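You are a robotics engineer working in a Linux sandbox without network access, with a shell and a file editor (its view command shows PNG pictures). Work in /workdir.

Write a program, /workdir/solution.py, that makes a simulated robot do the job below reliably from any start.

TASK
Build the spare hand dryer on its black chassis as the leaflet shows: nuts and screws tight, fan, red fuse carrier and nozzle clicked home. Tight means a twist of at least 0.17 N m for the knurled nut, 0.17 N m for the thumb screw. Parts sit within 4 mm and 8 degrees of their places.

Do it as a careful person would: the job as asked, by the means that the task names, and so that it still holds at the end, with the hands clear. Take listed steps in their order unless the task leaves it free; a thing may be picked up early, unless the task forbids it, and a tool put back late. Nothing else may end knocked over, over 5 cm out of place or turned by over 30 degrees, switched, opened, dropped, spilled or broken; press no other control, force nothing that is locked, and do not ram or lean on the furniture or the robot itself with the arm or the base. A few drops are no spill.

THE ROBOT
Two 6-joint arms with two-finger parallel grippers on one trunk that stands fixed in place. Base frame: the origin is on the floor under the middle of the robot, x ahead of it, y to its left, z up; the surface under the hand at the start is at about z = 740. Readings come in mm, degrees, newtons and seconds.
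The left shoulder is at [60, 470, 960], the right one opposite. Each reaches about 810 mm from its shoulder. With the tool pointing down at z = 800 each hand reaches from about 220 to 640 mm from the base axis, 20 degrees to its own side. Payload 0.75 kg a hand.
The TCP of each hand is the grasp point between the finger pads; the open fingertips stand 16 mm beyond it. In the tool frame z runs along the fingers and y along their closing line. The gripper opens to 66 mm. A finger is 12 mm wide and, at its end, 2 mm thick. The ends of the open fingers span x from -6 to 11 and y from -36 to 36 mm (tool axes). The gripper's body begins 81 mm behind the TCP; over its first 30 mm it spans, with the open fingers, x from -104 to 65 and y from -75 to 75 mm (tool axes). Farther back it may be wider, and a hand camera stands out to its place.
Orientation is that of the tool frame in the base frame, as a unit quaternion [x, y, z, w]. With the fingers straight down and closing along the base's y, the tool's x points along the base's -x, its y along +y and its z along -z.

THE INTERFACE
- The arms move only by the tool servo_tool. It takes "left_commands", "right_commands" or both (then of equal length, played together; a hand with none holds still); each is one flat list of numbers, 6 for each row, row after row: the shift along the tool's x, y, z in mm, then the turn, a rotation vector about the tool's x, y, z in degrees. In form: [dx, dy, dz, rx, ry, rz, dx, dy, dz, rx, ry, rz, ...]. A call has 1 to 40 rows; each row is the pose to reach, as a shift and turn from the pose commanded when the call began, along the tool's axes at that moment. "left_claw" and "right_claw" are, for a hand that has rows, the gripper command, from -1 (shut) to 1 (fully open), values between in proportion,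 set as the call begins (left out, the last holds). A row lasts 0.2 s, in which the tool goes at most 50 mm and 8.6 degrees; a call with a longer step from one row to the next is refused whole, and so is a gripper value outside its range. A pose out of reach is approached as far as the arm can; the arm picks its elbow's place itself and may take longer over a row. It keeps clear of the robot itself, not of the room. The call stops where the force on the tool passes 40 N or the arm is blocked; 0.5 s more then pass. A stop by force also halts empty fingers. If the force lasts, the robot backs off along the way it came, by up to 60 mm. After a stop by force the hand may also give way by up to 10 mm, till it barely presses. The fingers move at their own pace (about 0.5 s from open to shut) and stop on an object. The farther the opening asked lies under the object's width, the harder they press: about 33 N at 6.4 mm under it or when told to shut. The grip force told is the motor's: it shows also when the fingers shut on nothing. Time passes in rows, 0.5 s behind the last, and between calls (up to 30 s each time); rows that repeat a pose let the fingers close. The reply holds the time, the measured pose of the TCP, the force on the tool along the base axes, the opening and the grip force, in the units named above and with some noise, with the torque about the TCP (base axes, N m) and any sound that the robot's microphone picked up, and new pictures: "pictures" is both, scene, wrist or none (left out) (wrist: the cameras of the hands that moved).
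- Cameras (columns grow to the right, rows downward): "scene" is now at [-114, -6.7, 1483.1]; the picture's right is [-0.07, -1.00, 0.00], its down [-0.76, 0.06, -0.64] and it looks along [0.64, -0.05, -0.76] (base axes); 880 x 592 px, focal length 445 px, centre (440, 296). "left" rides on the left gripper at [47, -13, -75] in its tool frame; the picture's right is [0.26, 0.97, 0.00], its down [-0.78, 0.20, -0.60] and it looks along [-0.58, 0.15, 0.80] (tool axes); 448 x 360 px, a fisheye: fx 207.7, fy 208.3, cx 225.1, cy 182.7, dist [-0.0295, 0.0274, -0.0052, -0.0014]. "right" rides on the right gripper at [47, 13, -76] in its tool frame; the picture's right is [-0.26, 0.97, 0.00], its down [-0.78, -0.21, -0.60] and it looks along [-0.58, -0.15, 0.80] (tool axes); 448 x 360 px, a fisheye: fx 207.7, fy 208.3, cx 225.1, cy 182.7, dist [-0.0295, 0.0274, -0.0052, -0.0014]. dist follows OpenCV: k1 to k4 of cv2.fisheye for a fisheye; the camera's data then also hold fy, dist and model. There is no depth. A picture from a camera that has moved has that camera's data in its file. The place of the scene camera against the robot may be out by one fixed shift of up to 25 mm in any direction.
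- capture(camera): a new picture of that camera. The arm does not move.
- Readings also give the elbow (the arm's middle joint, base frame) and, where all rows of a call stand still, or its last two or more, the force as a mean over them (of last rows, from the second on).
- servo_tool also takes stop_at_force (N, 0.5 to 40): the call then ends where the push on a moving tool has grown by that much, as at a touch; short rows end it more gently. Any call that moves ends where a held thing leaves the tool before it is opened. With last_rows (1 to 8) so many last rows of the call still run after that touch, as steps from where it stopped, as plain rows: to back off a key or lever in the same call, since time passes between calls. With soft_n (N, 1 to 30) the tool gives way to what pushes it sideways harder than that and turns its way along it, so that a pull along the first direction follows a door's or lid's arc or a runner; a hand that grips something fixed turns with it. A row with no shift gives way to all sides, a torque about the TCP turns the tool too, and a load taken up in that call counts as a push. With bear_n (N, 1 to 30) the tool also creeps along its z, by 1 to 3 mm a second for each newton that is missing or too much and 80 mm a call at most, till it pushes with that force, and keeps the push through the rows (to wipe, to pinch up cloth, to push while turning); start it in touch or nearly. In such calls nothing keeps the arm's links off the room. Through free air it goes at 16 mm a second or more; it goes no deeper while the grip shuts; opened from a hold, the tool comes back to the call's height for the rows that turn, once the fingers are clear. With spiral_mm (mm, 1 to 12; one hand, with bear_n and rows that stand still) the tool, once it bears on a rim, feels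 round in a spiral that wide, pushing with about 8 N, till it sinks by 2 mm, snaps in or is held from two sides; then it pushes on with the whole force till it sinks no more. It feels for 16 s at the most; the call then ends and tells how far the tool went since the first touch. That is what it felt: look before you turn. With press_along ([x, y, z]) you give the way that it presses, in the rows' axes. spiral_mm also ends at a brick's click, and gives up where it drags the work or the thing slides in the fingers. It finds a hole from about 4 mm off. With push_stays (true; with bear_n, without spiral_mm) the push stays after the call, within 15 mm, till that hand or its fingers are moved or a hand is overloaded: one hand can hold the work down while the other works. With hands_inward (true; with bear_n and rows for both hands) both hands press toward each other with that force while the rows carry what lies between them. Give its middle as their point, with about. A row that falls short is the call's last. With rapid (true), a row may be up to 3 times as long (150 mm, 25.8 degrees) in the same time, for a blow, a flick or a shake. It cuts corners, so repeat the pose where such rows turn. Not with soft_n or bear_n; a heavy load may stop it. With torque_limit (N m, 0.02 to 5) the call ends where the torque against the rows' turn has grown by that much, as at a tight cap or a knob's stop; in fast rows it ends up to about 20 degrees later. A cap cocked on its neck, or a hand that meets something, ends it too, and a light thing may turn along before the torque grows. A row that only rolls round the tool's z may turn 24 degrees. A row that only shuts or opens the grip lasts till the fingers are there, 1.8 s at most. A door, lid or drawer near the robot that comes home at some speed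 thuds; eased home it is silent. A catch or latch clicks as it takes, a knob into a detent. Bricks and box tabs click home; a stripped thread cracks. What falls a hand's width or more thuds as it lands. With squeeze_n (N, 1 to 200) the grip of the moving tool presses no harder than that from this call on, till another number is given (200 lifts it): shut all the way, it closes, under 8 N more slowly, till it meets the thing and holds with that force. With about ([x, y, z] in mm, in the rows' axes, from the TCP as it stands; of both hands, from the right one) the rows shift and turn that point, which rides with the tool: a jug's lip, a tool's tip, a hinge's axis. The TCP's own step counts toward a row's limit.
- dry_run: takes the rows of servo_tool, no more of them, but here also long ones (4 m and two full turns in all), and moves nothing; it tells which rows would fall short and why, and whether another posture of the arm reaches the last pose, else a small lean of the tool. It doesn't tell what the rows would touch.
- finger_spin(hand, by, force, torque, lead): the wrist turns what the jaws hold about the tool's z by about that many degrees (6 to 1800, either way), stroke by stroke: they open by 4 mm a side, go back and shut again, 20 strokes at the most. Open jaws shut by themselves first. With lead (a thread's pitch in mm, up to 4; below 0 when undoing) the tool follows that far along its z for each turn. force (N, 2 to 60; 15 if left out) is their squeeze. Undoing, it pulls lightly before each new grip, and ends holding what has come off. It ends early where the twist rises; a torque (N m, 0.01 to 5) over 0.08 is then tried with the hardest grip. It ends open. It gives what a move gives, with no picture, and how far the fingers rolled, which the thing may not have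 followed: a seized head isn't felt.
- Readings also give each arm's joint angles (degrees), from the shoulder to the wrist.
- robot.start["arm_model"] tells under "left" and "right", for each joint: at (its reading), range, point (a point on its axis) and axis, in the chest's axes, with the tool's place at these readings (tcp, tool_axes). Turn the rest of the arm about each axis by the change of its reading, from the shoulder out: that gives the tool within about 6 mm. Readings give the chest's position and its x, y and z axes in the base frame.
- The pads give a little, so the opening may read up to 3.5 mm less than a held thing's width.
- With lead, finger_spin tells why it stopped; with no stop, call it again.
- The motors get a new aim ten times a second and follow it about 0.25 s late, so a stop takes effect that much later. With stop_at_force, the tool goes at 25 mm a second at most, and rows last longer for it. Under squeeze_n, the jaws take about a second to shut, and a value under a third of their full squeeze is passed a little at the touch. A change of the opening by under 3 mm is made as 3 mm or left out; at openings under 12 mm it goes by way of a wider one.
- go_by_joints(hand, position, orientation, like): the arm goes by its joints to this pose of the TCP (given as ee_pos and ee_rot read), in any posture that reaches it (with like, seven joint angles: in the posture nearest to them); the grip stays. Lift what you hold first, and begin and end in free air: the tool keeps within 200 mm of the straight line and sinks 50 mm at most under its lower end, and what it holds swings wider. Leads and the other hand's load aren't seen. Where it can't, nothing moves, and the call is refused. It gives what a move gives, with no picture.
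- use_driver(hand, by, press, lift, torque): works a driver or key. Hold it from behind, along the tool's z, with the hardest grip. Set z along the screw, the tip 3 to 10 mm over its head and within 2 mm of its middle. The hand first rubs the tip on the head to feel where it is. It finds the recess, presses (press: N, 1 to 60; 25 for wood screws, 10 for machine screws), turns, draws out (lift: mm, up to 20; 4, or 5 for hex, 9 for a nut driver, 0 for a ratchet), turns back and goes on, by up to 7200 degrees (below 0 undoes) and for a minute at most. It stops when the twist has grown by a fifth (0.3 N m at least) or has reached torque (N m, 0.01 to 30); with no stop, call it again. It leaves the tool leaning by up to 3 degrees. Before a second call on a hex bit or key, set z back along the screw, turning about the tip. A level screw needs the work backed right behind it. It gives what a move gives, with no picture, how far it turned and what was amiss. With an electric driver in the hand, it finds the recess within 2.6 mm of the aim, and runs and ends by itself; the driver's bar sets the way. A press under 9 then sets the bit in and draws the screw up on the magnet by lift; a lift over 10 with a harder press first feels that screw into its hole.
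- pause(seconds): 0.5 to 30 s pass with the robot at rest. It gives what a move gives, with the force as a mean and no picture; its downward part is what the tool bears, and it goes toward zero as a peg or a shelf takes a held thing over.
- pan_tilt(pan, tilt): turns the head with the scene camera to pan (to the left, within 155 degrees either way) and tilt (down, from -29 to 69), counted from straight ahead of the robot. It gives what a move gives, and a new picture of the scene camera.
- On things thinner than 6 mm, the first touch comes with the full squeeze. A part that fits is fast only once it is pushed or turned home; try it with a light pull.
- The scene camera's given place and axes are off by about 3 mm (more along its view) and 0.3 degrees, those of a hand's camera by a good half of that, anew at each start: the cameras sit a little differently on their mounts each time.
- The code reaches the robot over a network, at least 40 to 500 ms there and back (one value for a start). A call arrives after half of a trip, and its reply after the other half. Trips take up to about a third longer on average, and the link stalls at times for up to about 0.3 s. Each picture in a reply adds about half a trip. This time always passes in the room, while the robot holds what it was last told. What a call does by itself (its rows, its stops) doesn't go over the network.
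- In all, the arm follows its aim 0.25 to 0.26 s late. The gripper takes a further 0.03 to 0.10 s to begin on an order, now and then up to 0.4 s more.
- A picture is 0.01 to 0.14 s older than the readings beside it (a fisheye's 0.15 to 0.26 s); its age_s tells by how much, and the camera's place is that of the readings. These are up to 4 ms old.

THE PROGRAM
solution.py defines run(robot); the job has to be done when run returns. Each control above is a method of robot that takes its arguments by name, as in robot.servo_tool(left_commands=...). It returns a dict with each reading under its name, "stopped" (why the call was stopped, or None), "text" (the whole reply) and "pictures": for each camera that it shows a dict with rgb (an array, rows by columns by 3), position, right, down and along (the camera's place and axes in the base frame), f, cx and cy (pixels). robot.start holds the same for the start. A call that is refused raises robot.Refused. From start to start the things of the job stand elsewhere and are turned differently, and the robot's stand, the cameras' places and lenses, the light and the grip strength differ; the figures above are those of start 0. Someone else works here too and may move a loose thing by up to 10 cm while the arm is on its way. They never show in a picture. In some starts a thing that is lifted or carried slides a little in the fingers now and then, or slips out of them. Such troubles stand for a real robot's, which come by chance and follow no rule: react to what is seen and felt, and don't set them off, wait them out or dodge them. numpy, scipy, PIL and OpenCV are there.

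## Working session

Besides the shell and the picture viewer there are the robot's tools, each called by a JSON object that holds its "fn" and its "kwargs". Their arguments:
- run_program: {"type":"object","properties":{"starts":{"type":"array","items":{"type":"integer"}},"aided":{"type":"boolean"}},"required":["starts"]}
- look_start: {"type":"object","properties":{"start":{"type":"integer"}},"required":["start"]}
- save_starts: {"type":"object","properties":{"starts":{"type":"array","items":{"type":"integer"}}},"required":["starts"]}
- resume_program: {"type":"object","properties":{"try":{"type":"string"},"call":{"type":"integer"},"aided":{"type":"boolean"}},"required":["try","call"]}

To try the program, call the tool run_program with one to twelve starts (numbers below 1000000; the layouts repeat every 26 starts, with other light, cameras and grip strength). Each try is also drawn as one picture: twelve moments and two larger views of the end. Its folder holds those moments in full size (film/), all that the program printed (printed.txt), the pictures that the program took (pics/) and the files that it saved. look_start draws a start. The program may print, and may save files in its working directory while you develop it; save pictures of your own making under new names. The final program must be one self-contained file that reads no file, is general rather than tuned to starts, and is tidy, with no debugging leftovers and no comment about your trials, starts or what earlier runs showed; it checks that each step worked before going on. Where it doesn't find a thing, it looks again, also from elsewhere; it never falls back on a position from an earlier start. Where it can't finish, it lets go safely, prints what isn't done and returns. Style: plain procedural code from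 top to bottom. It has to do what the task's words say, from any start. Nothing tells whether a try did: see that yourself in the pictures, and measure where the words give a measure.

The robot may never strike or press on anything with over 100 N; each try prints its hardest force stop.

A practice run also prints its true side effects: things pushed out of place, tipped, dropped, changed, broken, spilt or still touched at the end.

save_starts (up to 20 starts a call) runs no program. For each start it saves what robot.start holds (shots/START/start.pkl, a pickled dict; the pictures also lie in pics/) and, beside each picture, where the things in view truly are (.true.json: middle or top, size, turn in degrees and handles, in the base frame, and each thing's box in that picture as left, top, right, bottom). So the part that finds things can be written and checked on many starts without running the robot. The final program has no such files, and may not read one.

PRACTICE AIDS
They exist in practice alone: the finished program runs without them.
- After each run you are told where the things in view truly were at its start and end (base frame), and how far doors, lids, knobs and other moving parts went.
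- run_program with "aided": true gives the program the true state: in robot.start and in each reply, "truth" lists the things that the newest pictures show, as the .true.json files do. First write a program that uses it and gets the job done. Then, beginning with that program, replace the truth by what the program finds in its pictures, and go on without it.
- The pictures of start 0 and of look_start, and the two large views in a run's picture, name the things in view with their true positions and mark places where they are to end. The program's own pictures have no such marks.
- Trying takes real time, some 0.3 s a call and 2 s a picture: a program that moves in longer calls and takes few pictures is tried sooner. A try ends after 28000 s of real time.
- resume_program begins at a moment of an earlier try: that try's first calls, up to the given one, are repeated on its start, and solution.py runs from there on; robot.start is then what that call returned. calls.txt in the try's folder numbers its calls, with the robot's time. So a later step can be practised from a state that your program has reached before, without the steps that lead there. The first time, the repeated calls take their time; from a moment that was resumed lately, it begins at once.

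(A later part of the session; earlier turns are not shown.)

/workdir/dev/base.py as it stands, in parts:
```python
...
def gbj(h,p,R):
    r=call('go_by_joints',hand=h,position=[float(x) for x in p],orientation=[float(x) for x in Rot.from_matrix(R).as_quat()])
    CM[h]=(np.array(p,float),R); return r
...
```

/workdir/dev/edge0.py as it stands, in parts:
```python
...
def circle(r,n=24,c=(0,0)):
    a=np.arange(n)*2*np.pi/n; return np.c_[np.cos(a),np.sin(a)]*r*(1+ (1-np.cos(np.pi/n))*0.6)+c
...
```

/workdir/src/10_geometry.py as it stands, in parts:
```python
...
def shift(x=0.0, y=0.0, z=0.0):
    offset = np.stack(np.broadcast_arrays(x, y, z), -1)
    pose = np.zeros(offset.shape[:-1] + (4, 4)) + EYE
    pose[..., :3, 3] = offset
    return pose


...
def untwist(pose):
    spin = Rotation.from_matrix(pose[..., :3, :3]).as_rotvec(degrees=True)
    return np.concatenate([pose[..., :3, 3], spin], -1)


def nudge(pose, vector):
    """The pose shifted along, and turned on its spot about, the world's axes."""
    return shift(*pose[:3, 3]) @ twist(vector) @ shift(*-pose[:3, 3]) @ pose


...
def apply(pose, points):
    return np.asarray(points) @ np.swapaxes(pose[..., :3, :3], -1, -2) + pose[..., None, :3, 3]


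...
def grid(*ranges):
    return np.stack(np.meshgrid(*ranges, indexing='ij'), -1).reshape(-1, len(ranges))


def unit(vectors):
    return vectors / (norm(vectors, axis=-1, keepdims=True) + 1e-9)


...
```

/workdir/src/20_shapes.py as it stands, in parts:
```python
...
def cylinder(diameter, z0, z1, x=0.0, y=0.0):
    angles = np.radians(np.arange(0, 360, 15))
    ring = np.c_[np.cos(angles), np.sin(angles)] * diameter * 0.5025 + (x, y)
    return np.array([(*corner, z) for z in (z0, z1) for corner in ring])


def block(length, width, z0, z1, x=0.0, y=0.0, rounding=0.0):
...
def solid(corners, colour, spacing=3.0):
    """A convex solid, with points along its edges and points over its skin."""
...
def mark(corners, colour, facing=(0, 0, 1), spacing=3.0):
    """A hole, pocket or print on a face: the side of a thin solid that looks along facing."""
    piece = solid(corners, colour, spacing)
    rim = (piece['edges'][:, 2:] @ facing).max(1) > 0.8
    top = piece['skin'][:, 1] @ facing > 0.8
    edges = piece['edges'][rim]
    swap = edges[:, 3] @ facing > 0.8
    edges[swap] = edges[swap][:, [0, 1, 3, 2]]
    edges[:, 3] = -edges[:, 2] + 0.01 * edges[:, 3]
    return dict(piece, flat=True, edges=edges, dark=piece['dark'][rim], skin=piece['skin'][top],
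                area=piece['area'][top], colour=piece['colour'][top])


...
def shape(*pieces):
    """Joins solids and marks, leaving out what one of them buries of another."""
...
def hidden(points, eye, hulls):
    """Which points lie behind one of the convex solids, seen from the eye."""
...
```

```bash
cd /workdir/src && python3 - <<'E'
s=open('20_shapes.py').read()
s=s.replace("    edges[:, 3] = -edges[:, 2] + 0.01 * edges[:, 3]\n","")
open('20_shapes.py','w').write(s)
E
cat > 40_vision.py <<'E'

# ---------------------------------------------------------------- fitting shapes to pictures

def project(view, points):
    local = (points - view['pose'][:3, 3]) @ view['pose'][:3, :3]
    if view['lens'] is None:
        scale = 1 / np.maximum(local[..., 2], 1)
    else:
        side = np.hypot(local[..., 0], local[..., 1]) + 1e-9
        angle = np.minimum(np.arctan2(side, local[..., 2]), 1.6)
        scale = angle * np.polyval(view['lens'], angle * angle) / side
    return local[..., :2] * scale[..., None] * view['focal'] + view['centre']


def project_with_slopes(view, points):
    """The pixels of points, and how far they move for a mm along x, y and z."""
    pixels = project(view, points + np.r_[np.zeros((1, 3)), 0.1 * np.eye(3)][:, None])
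    return pixels[0], np.moveaxis(pixels[1:] - pixels[0], 0, -1) * 10


def sample(image, pixels):
    """The image's values at an array of pixels; zero outside of it."""
    pixels = np.asarray(pixels, np.float32)
    if pixels.size == 0:
        return np.zeros(pixels.shape[:-1] + image.shape[2:], np.float32)
    values = cv2.remap(image, pixels.reshape(len(pixels), -1, 2), None, cv2.INTER_LINEAR)
    return values.reshape(pixels.shape[:-1] + image.shape[2:])


def camera_pose(picture):
    pose = shift(*picture['position'])
    pose[:3, :3] = Rotation.from_matrix(np.c_[picture['right'], picture['down'], picture['along']]).as_matrix()
    return pose


def make_view(picture, pose):
    """A picture with its camera's pose, its clear part and the directions of its edges."""
    rgb = np.asarray(picture['rgb'], np.float32)
    fisheye = picture.get('model') == 'fisheye'
    view = dict(rgb=rgb, pose=pose, lens=np.r_[picture['dist'][::-1], 1] if fisheye else None,
                focal=np.array([picture['f'], picture.get('fy', picture['f'])]),
                centre=np.array([picture['cx'], picture['cy']]) - 0.5,
                clear=np.zeros(rgb.shape[:2], np.float32), tone=rgb @ TONE, white=np.full(3, 150.0), hues={})
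    view['clear'][3:-3, 3:-3] = 1
    if fisheye:
        rows, columns = np.indices(rgb.shape[:2])
        view['clear'] *= np.hypot(columns - view['centre'][0], rows - view['centre'][1]) < 1.04 * picture['f']
    smooth = cv2.GaussianBlur(view['tone'], (0, 0), 0.9)
    dx, dy = cv2.Sobel(smooth, -1, 1, 0) / 8, cv2.Sobel(smooth, -1, 0, 1) / 8
    tensor = np.dstack([(dx * dx - dy * dy).sum(2), (2 * dx * dy).sum(2), (dx * dx + dy * dy).sum(2)])
    tensor = cv2.GaussianBlur(tensor, (0, 0), 0.8)
    view['grain'] = tensor[..., :2] / (tensor[..., 2] + (1.5 + 0.02 * smooth[..., 0]) ** 2)[..., None]
    return view


def blank_out(view, form, pose, margin=3):
    """Takes the pixels that a shape covers out of the view's clear part."""
    for corners in form['solids']:
        lines = corners[:, None, None] + (corners - corners[:, None])[:, :, None] * np.linspace(0, 0.5, 4)[:, None]
        outline = cv2.convexHull(project(view, apply(pose, lines.reshape(-1, 3))).round().astype(np.int32))
        cv2.fillConvexPoly(view['clear'], outline, 0)
        cv2.polylines(view['clear'], [outline], True, 0, 2 * margin)


def placed_hulls(form, pose):
    return [planes @ inv(pose) for planes in form['hulls']]


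def seen_edges(form, pose, view, blockers=(), stride=1):
    """The shape's edge points that the camera can see. For each: its place, pixel, slopes, the
    direction across the edge, its length in pixels and which side must be lighter (0: either)."""
    eye = apply(inv(pose), view['pose'][:3, 3])[0]
    edges, printed, dark = form['edges'][::stride], form['printed'][::stride], form['dark'][::stride]
    front1, front2 = (edges[:, 2:] * (eye - edges[:, :1])).sum(-1).T > 0
    sharp = (edges[:, 2] * edges[:, 3]).sum(1) < 0.85
    chosen = np.nonzero(np.where(printed, front1, np.where(sharp, front1 | front2, front1 != front2)))[0]
    if len(form['hulls']) > 1:
        chosen = chosen[~hidden(edges[chosen, 0], eye, form['hulls'])]
    chosen = chosen[~hidden(apply(pose, edges[chosen, 0]), view['pose'][:3, 3], blockers)]
    points, along, face1, face2 = np.moveaxis(edges[chosen] @ pose[:3, :3].T, 1, 0)
    points = points + pose[:3, 3]
    pixels, slopes = project_with_slopes(view, points)
    along = np.einsum('nij,nj->ni', slopes, along)
    across = unit(along[:, ::-1] * (1, -1))
    lighter = np.where((front1 & front2)[chosen, None], (face1 - face2) * np.sign(face1 - face2)[:, 2:], face1 + face2)
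    lighter = np.where(printed[chosen, None], face2, lighter)
    sign = np.sign(np.einsum('ni,nij,nj->n', across, slopes, lighter)) * dark[chosen]
    return points, pixels, slopes, across, norm(along, axis=1) * stride, sign


def edge_offsets(view, pixels, across, sign, radius):
    """How far across from each pixel the picture has an edge, and how sure that is."""
    steps = np.arange(-radius - 1, radius + 1.1, 0.5)
    line = pixels[:, None] + across[:, None] * steps[:, None]
    along = across[:, None, ::-1] * (1, -1)
    profile = sum(sample(view['tone'], line + along * side) for side in (-1.3, 0, 1.3)) / 3
    change = profile[:, 2:] - profile[:, :-2]
    strength = norm(change, axis=2) * (change[..., 0] * sign[:, None] >= 0)
    before, here, after = strength[:, :-2], strength[:, 1:-1], strength[:, 2:]
    contrast = here / (profile[:, 2:-2, 0] + 30) * ((here >= before) & (here > after))
    best = np.arange(len(pixels)), (np.minimum(contrast, 0.16) * np.exp(-(steps[2:-2] / radius) ** 2)).argmax(1)
    bend = np.minimum(before[best] - 2 * here[best] + after[best], -1e-6)
    offsets = steps[2:-2][best[1]] + np.clip(0.25 * (before[best] - after[best]) / bend, -0.3, 0.3)
    found = pixels + across * offsets[:, None]
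    aligned = (sample(view['grain'], found) * doubled(across)).sum(1)
    return offsets, np.clip(contrast[best] / 0.03 - 0.6, 0, 1) * np.clip(aligned * 4, 0, 1)


def doubled(directions):
    return np.c_[directions[:, 0] ** 2 - directions[:, 1] ** 2, 2 * directions[:, 0] * directions[:, 1]]


def fit(form, pose, views, spread, radii=(5, 4, 3, 2, 2), blockers=(), expected=None):
    """Moves a shape's edges onto those of the pictures, as far as the spread (the standard
    deviations or the covariance of a nudge) around the expected pose allows. Returns the pose,
    the information that the pictures gave, and the matched and the visible edge length in pixels."""
    expected = pose if expected is None else expected
    prior = inv(np.diag(np.square(spread)) if np.ndim(spread) == 1 else spread)
    for radius in radii:
        rows = []
        for view in views:
            points, pixels, slopes, across, length, sign = seen_edges(form, pose, view, blockers)
            offsets, sure = edge_offsets(view, pixels, across, sign, radius)
            pull = np.einsum('ni,nij->nj', across, slopes)
            spin = np.radians(np.cross(points - pose[:3, 3], pull))
            rows.append(np.c_[pull, spin, offsets, sure, length * (sample(view['clear'], pixels) > 0.99)])
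        rows = np.vstack(rows)
        jacobian, (offsets, sure, length) = rows[:, :6], rows[:, 6:].T
        step = np.zeros(6)
        for scale in np.maximum(np.array([1, 0.5, 0.25, 0.2]) * radius, 0.5):
            weight = sure * np.minimum(length, 6) / 3 / (1 + ((offsets - jacobian @ step) / scale) ** 2) ** 2
            information = jacobian.T @ (jacobian * weight[:, None])
            step = np.linalg.solve(information + prior, jacobian.T @ (weight * offsets) + prior @ gap(pose, expected))
        pose = nudge(pose, step)
    matched = (length * sure * np.exp(-((offsets - jacobian @ step) / 1.1) ** 2)).sum()
    return pose, information, matched, length.sum()


def balance(view, blockers):
    """Takes the colour of the lit grey board as the view's white."""
    points = grid(np.arange(-200, 131, 10), np.arange(-385, 386, 10), [0])
    pixels = project(view, points[~hidden(points, view['pose'][:3, 3], blockers)])
    colours = sample(view['rgb'], pixels[sample(view['clear'], pixels) > 0.99])
    if len(colours) > 20:
        level = np.percentile(colours.sum(1), [45, 85])
        view['white'] = np.median(colours[(colours.sum(1) >= level[0]) & (colours.sum(1) <= level[1])], 0)
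    view['hues'] = {}


def colour_features(view):
    """Per pixel: lightness against the board, redness and yellowness."""
    red, green, blue = np.moveaxis(cv2.GaussianBlur(view['rgb'], (0, 0), 0.7) / view['white'], 2, 0)
    light = (red + green + blue) / 3 + 0.05
    return np.dstack([np.log(light), (red - green) / light, ((red + green) / 2 - blue) / light])


def likeness(view, colour):
    """Per pixel: how much it speaks for (above zero) or against a colour."""
    if colour not in view['hues']:
        if 'features' not in view['hues']:
            view['hues']['features'] = colour_features(view)
        worth, middle, reach = COLOURS[colour]
        distance = (((view['hues']['features'] - middle) / reach) ** 4).sum(2)
        view['hues'][colour] = (worth * (2 / (1 + distance) - 1) * view['clear']).astype(np.float32)
    return view['hues'][colour]


def colour_scores(form, pose, view, shifts, blockers=(), stride=1):
    """How well the colours of a shape's skin agree with the view, for each shift of the shape."""
    eye = apply(inv(pose), view['pose'][:3, 3])[0]
    skin = form['skin'][::stride]
    rays = eye - skin[:, 0]
    area = form['area'][::stride] * stride * (rays * skin[:, 1]).sum(1) / norm(rays, axis=1) ** 3 * view['focal'][0] ** 2
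    chosen = np.nonzero(area > 0)[0]
    if len(form['hulls']) > 1:
        chosen = chosen[~hidden(skin[chosen, 0], eye, form['hulls'])]
    chosen = chosen[~hidden(apply(pose, skin[chosen, 0]), view['pose'][:3, 3], blockers)]
    pixels, slopes = project_with_slopes(view, apply(pose, skin[chosen, 0]))
    pixels = pixels[:, None] + shifts @ np.swapaxes(slopes, 1, 2)
    colours, area = form['colour'][::stride][chosen], area[chosen]
    scores = np.zeros(len(shifts))
    for colour in set(colours) & set(COLOURS):
        scores += area[colours == colour] @ sample(likeness(view, colour), pixels[colours == colour])
    return scores


def slide(form, poses, views, reach, step, blockers=()):
    """Slides each pose over the table by up to reach to where it best suits the views.
    Returns the poses so found, the best first."""
    shifts = grid(*[np.arange(-reach, reach + 0.01, step)] * 2, [0])
    edge_stride, skin_stride = len(form['edges']) // 500 * 2 + 1, len(form['skin']) // 250 + 1
    found = []
    for pose in poses:
        scores = np.zeros(len(shifts))
        for view in views:
            _, pixels, slopes, across, length, _ = seen_edges(form, pose, view, blockers, edge_stride)
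            pixels = pixels[:, None] + shifts @ np.swapaxes(slopes, 1, 2)
            aligned = np.einsum('nkc,nc->nk', sample(view['grain'], pixels), doubled(across))
            scores += length @ ((aligned - 0.3) * sample(view['clear'], pixels))
            scores += COLOUR_WEIGHT * colour_scores(form, pose, view, shifts, blockers, skin_stride)
        found.append((scores.max(), shift(*shifts[scores.argmax()]) @ pose))
    return sorted(found, key=lambda entry: -entry[0])

E
cat > 30_models.py <<'E'

# ---------------------------------------------------------------- what the things look like

TONE = np.array([[1 / 3, 1 / 3, 1 / 3], [0.7, -0.7, 0], [0.35, 0.35, -0.7]], np.float32).T
COLOUR_WEIGHT = 0.15
COLOURS = {'black': (1.0, (-1.6, 0, 0), (1.0, 0.3, 0.35))}

DECK = 12.0
STUDS = [(46.0, 58.0), (46.0, -58.0)]
POSTS = [(86.0, 69.0), (-86.0, -69.0)]
CHASSIS = shape(
    solid(block(200, 170, 0, DECK, rounding=10), 'black', 5),
    *[solid(cylinder(5, DECK, 40, *stud), 'metal', 5) for stud in STUDS],
    *[solid(cylinder(12, DECK, 92, *post), 'metal', 5) for post in POSTS],
    mark(block(22, 72, DECK - 0.1, DECK, -32, 0), 'black'),
    mark(block(16, 62, DECK - 0.1, DECK, -76, 0), 'black'),
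    mark(block(60, 18, DECK - 0.1, DECK, -28, -66), 'black'),
    mark(block(16, 30, DECK - 0.1, DECK, -68, 60), 'black'),
    mark(cylinder(26, DECK - 0.1, DECK, -14, 62), 'black'))


def finger_corners(tip=16.0, front=10.0, back=0.0, thick=2.0, front0=21.0, back0=-26.0, inner0=8.0, outer0=28.0):
    return np.array([(x, u, tip) for x in (back, front) for u in (0, thick)]
                    + [(x, u, -60) for x in (back0, front0) for u in (inner0, outer0)], float)


FINGER = shape(solid(finger_corners(), 'black'))
FINGER_ROOT = shape(solid(block(14, 26, -66, -41, 23, 18), 'black'), solid(block(50, 36, -85, -58, -3, 20), 'black'))
E
cat > /workdir/dev/lib.py <<'E'
import glob,pickle,json,time,sys,os
for _f in sorted(glob.glob('/workdir/src/*.py')): exec(compile(open(_f).read(),_f,'exec'))
np.set_printoptions(precision=2, suppress=True, linewidth=170)
def tile(ims,n):
    ims=list(ims)
    while len(ims)%n: ims.append(ims[0]*0)
    return np.vstack([np.hstack(ims[i:i+n]) for i in range(0,len(ims),n)])
def out(im,name='m'): cv2.imwrite(f'/workdir/pics/{name}.png',np.ascontiguousarray(np.clip(im,0,255).astype('u1')[...,::-1]))
def draw(view,items,z=2,centre=None,size=None,gamma=1,mask=False):
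    im=255*(view['rgb']/255)**gamma
    if mask: im=im*(0.6+0.4*view['clear'][...,None])+(1-view['clear'][...,None])*np.array([0,0,60])
    o=np.zeros(2)
    if centre is not None:
        o=np.round(project(view,np.array(centre,float))-np.array(size)/z/2); w,h=size
    else: h,w=int(im.shape[0]*z),int(im.shape[1]*z)
    M=np.array([[z,0,-o[0]*z+(z-1)/2],[0,z,-o[1]*z+(z-1)/2]],float)
    im=np.clip(cv2.warpAffine(im.astype('f4'),M,(w,h),flags=cv2.INTER_CUBIC),0,255).astype('u1').copy()
    for k,(form,pose) in enumerate(items):
        U=seen_edges(form,pose,view)[1]
        for u in (U-o)*z+(z-1)/2:
            if abs(u).max()<1e4: cv2.circle(im,(int(round(u[0])),int(round(u[1]))),0 if z<3 else 1,[(255,0,0),(0,255,0),(0,255,255),(255,0,255)][k%4],-1)
    return im
def ortho(view,z,x0,x1,y0,y1,res):
    P=grid(np.arange(x1,x0,-res),np.arange(y1,y0,-res),[z]).reshape(len(np.arange(x1,x0,-res)),-1,3)
    return sample(view['rgb'],project(view,P))
def readtool(r,h):
    T=shift(*r[h+'_ee_pos']); T[:3,:3]=Rotation.from_quat(r[h+'_ee_rot']).as_matrix(); return T
E
cd /workdir; cat > dev/fing.py <<'E'
exec(open('/workdir/dev/lib.py').read())
V=[]
L=pickle.load(open('runs/006_start0/log.pkl','rb'))
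for n,k,r in L:
    if n=='capture' and k['camera']!='scene':
        h=k['camera']; V.append((('a',h),make_view(r['pictures'][h],inv(readtool(r,h))@camera_pose(r['pictures'][h])),r[h+'_opening']))
for s in range(26):
    r=pickle.load(open(f'shots/{s}/start.pkl','rb'))
    for h in ('left','right'): V.append(((s,h),make_view(r['pictures'][h],inv(readtool(r,h))@camera_pose(r['pictures'][h])),r[h+'_opening']))
print(np.mean([untwist(v['pose']) for k,v,o in V if k[1]=='left' and k[0]!='a'],0),np.std([untwist(v['pose']) for k,v,o in V if k[1]=='left' and k[0]!='a'],0))
def pair(c,o): return shape(*[solid(c*(1,s,1)+(0,s*o/2,0),'black',2) for s in (1,-1)])
ims=[draw(v,[(pair(finger_corners(),o),EYE)],4,(5,0,10),(800,480),.6) for k,v,o in [V[0],V[3],V[7],V[10],V[16],V[19]]]
out(tile(ims,2))
E
python3 dev/fing.py
```

```text
[ 47.03 -12.27 -75.26 -31.17 -23.98  72.43] [0.72 0.7  0.19 0.06 0.05 0.05]
```

View /workdir/pics/m.png

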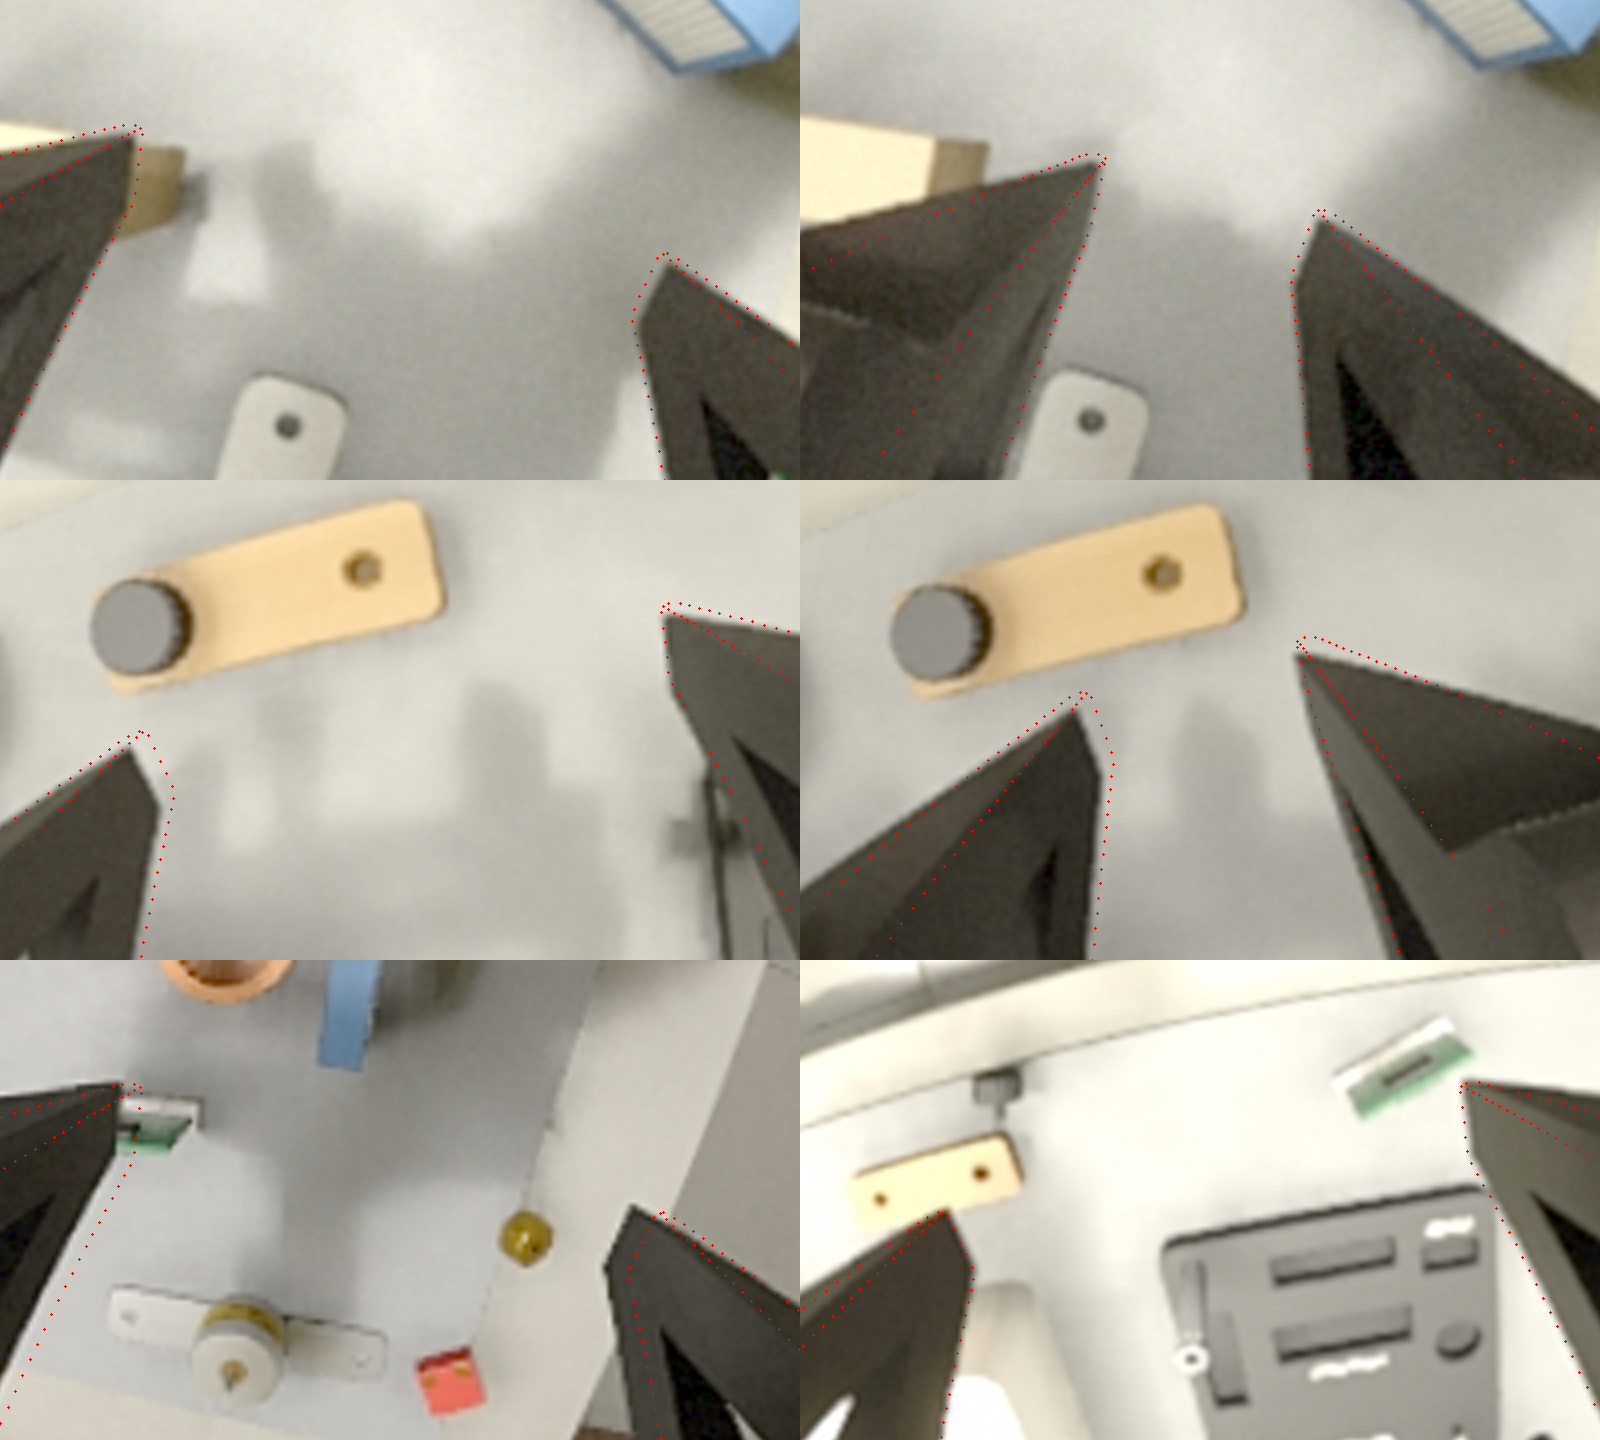

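```bash
cd /workdir; cat >> dev/lib.py <<'E'
def bundle(make,par,groups,sig=2.0,rounds=(5,4,3,2,2,2),fixed=(),quiet=False):
    """groups: dict(views,pose,spread,arg,blockers). make(par,arg)->form"""
    keys=[k for k in par if k not in fixed]; par=dict(par); p0=dict(par)
    for g in groups: g.setdefault('exp',g['pose'])
    for R in rounds:
        cache={}
        A=np.eye(len(keys))/sig**2; b=np.array([p0[k]-par[k] for k in keys])/sig**2; ms=[]
        for g in groups:
            a=g.get('arg')
            if a not in cache:
                f=make(par,a); ds=[]
                for k in keys:
                    f2=make({**par,k:par[k]+1e-4},a)
                    ds.append((f2['edges'][:,0]-f['edges'][:,0])/1e-4 if f2['edges'].shape==f['edges'].shape and abs(f2['edges'][:,0]-f['edges'][:,0]).max()<1e-3 else 0*f['edges'][:,0])
                from scipy.spatial import cKDTree
                cache[a]=f,np.array(ds),cKDTree(f['edges'][:,0])
            f,ds,tree=cache[a]; bl=g.get('blockers',())
            g['pose'],_,m,t=fit(f,g['pose'],g['views'],g['spread'],(R,R,max(2,R-1)),bl,g['exp']); T=g['pose']; g['m']=m/max(t,1); ms.append(g['m'])
            rows=[]
            for v in g['views']:
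                P,U,J,N,ln,sg=seen_edges(f,T,v,bl); off,sure=edge_offsets(v,U,N,sg,R)
                i=tree.query(apply(inv(T),P))[1]; pull=np.einsum('ni,nij->nj',N,J)
                w=sure*np.minimum(ln,6)/3*(sample(v['clear'],U)>.99)/(1+(off/max(.6,R/3))**2)**2
                rows.append(np.c_[np.einsum('knj,nj->nk',ds[:,i],pull@T[:3,:3]),pull,np.radians(np.cross(P-T[:3,3],pull)),off]*np.sqrt(w)[:,None])
            r=np.vstack(rows); H=r.T@r; n=len(keys); pr=np.diag(1/np.square(g['spread']))
            H[n:-1,n:-1]+=pr; H[n:-1,-1]+=pr@gap(T,g['exp'])
            Q=H[:n,n:-1]@inv(H[n:-1,n:-1]); A+=H[:n,:n]-Q@H[n:-1,:n]; b+=H[:n,-1]-Q@H[n:-1,-1]
        d=np.linalg.solve(A,b); par.update({k:par[k]+x for k,x in zip(keys,d)})
    if not quiet: print({k:round(float(par[k]),2) for k in keys},'match',np.round(np.percentile(ms,[10,50,90]),2))
    return par
E
cat >> dev/fing.py <<'E'
def make(p,o):
    c=np.array([(x,u,p['tip']) for x in (p['back'],p['front']) for u in (p['u0'],p['thick'])]+[(x,u,-15) for x in (p['back0'],p['front0']) for u in (p['inner0'],p['outer0'])],float)
    return pair(c,o)
par=dict(tip=15.5,front=9.5,back=0,u0=0,thick=1.5,front0=14.5,back0=-10.5,inner0=3,outer0=12)
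G=[]
for k,v,o in V:
    if o<10: continue
    P=apply(EYE,block(80,140,-18,-14.5)); 
    v['clear'][:]=0
    for s in (1,-1): cv2.circle(v['clear'],tuple(project(v,np.array([5,s*o/2,12.])).astype(int)),42,1,-1)
    G.append(dict(views=[v],pose=EYE,spread=[2,2,2,.05,.05,.05],arg=round(o,1)))
par=bundle(make,par,G,rounds=(9,6,4,3,2,2))
X=np.array([untwist(g['pose'])[:3] for g in G]); print(X[:12]); print(X[12::2].mean(0),X[12::2].std(0),X[13::2].mean(0),X[13::2].std(0)); print(np.array([g['m'] for g in G]))
out(tile([draw(g['views'][0],[(make(par,g['arg']),g['pose'])],4,(5,0,10),(800,400),.6) for g in [G[0],G[3],G[7],G[10],G[14],G[17]]],2))
E
python3 dev/fing.py
```

```text
[ 47.03 -12.27 -75.26 -31.17 -23.98  72.43] [0.72 0.7  0.19 0.06 0.05 0.05]
{'tip': 16.19, 'front': 8.8, 'back': -1.38, 'u0': 0.29, 'thick': 0.94, 'front0': 14.24, 'back0': -13.76, 'inner0': 3.98, 'outer0': 17.39} match [0.62 0.68 0.74]
[[ 1.1   0.07 -2.49]
 [ 0.77  0.08 -1.76]
 [ 0.64  0.01 -1.48]
 [ 0.49  0.21 -0.59]
 [-0.23  0.31  1.08]
 [ 1.07  0.05 -2.09]
 [ 1.05 -1.   -3.22]
 [ 0.74 -1.05 -2.65]
 [ 0.26 -0.96 -2.37]
 [ 0.11 -1.2  -1.95]
 [-0.93 -1.56  0.27]
 [ 0.94 -1.03 -3.5 ]]
[-0.46 -0.31  0.2 ] [1.62 1.76 1.7 ] [ 0.    0.05 -0.55] [1.59 1.21 1.4 ]
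[0.73 0.71 0.68 0.62 0.62 0.74 0.76 0.69 0.67 0.65 0.62 0.74 0.76 0.67 0.66 0.69 0.71 0.68 0.69 0.67 0.76 0.68 0.77 0.63 0.73 0.71 0.7  0.63 0.7  0.69 0.64 0.72 0.72
 0.65 0.69 0.76 0.65 0.65 0.73 0.68 0.71 0.7  0.69 0.65 0.59 0.69 0.68 0.74 0.6  0.62 0.61 0.67 0.62 0.67 0.62 0.63 0.73 0.73 0.58 0.61 0.67 0.65 0.72 0.65]
```

View /workdir/pics/m.png

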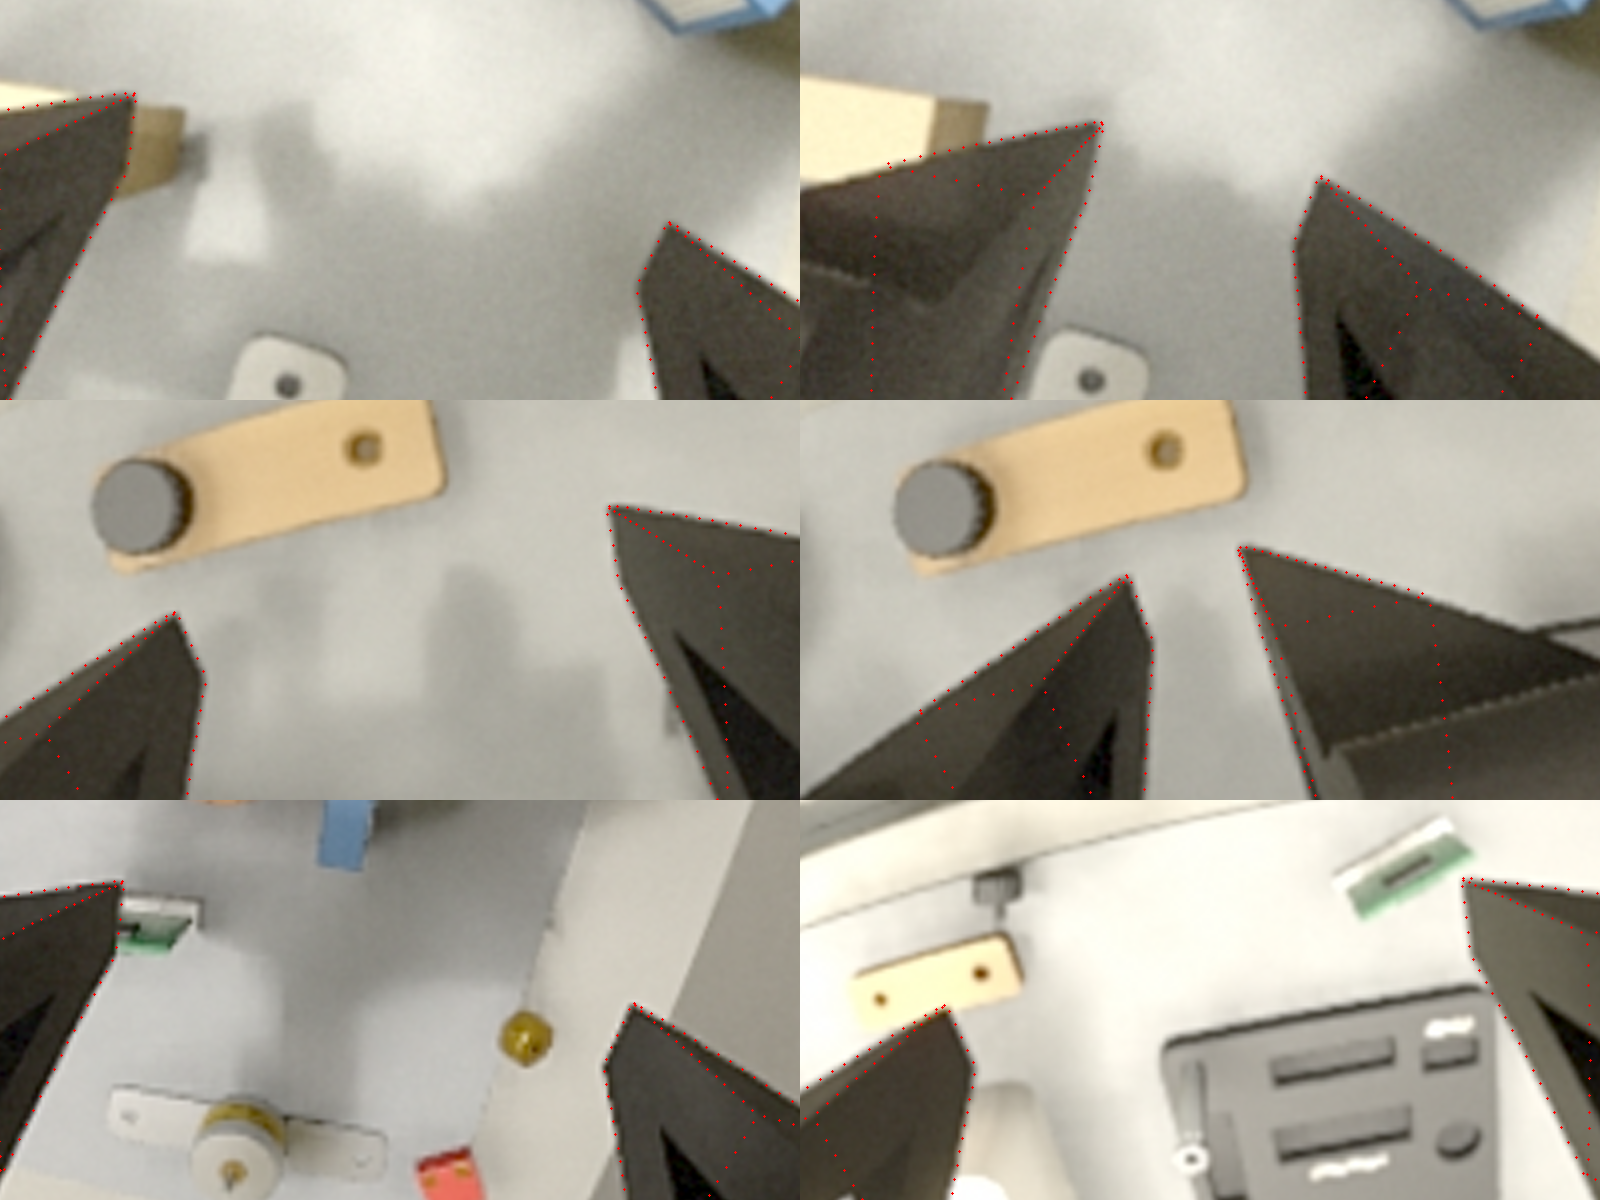

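```bash
cd /workdir; sed -i "s/par=bundle(make,par,G,rounds=(9,6,4,3,2,2))/par.update(u0=-.1,front=9.3,back=-1,thick=.7,tip=15.3,front0=14.2,back0=-13.3,inner0=3.6,outer0=16.5); par=bundle(make,par,G,rounds=(9,6,4,3,2,2,2,2),fixed=['u0'])/" dev/fing.py; python3 dev/fing.py | head -15; cat > /tmp/a.py <<'E'
exec(open('/workdir/dev/lib.py').read())
L=pickle.load(open('runs/006_start0/log.pkl','rb'))
V=[]
for n,k,r in L:
    if n=='capture' and k['camera']!='scene':
        h=k['camera']; V.append((make_view(r['pictures'][h],inv(readtool(r,h))@camera_pose(r['pictures'][h])),r[h+'_opening']))
blade=np.array([(x,u,15.5) for x in (-1,9.5) for u in (0,1)]+[(x,u,-15) for x in (-13.5,14.3) for u in (3.6,16.5)]+[(x,u,-50) for x in (-27,20) for u in (8,27)],float)
root=block(26,24,-80,-40,17,19,0)
root=np.array([(x,u,z) for u in (7,30) for x,z in [(18,-38),(26,-42),(29,-50),(27,-58),(20,-66),(20,-85),(-28,-85),(-28,-50)]],float)
ims=[]
for v,o in [V[i] for i in (0,2,3,5,7,10)]:
    f=shape(*[solid(c*(1,s,1)+(0,s*o/2,0),'black',2) for s in (1,-1) for c in (blade,root)])
    blank_out(v,f,shift(1,0,-3),1); ims.append(draw(v,[],1.3,gamma=.5,mask=True)[130:])
out(tile(ims,3))
E
python3 /tmp/a.py
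```

```text
[ 47.03 -12.27 -75.26 -31.17 -23.98  72.43] [0.72 0.7  0.19 0.06 0.05 0.05]
{'tip': 15.43, 'front': 9.1, 'back': -0.85, 'thick': 0.98, 'front0': 14.08, 'back0': -14.6, 'inner0': 4.43, 'outer0': 18.07} match [0.62 0.69 0.76]
[[ 1.09 -0.   -2.73]
 [ 0.81 -0.01 -2.15]
 [ 0.72 -0.03 -1.85]
 [ 0.98 -0.04 -2.1 ]
 [ 0.1   0.22 -0.01]
 [ 1.07 -0.02 -2.28]
 [ 1.09 -0.9  -3.49]
 [ 0.85 -0.93 -3.13]
 [ 0.49 -0.79 -3.17]
 [ 0.14 -1.23 -2.26]
 [-0.66 -1.43 -0.61]
 [ 0.99 -0.9  -3.8 ]]
[-0.43 -0.4  -0.1 ] [1.62 1.75 1.65] [ 0.04  0.14 -0.81] [1.58 1.19 1.37]
```

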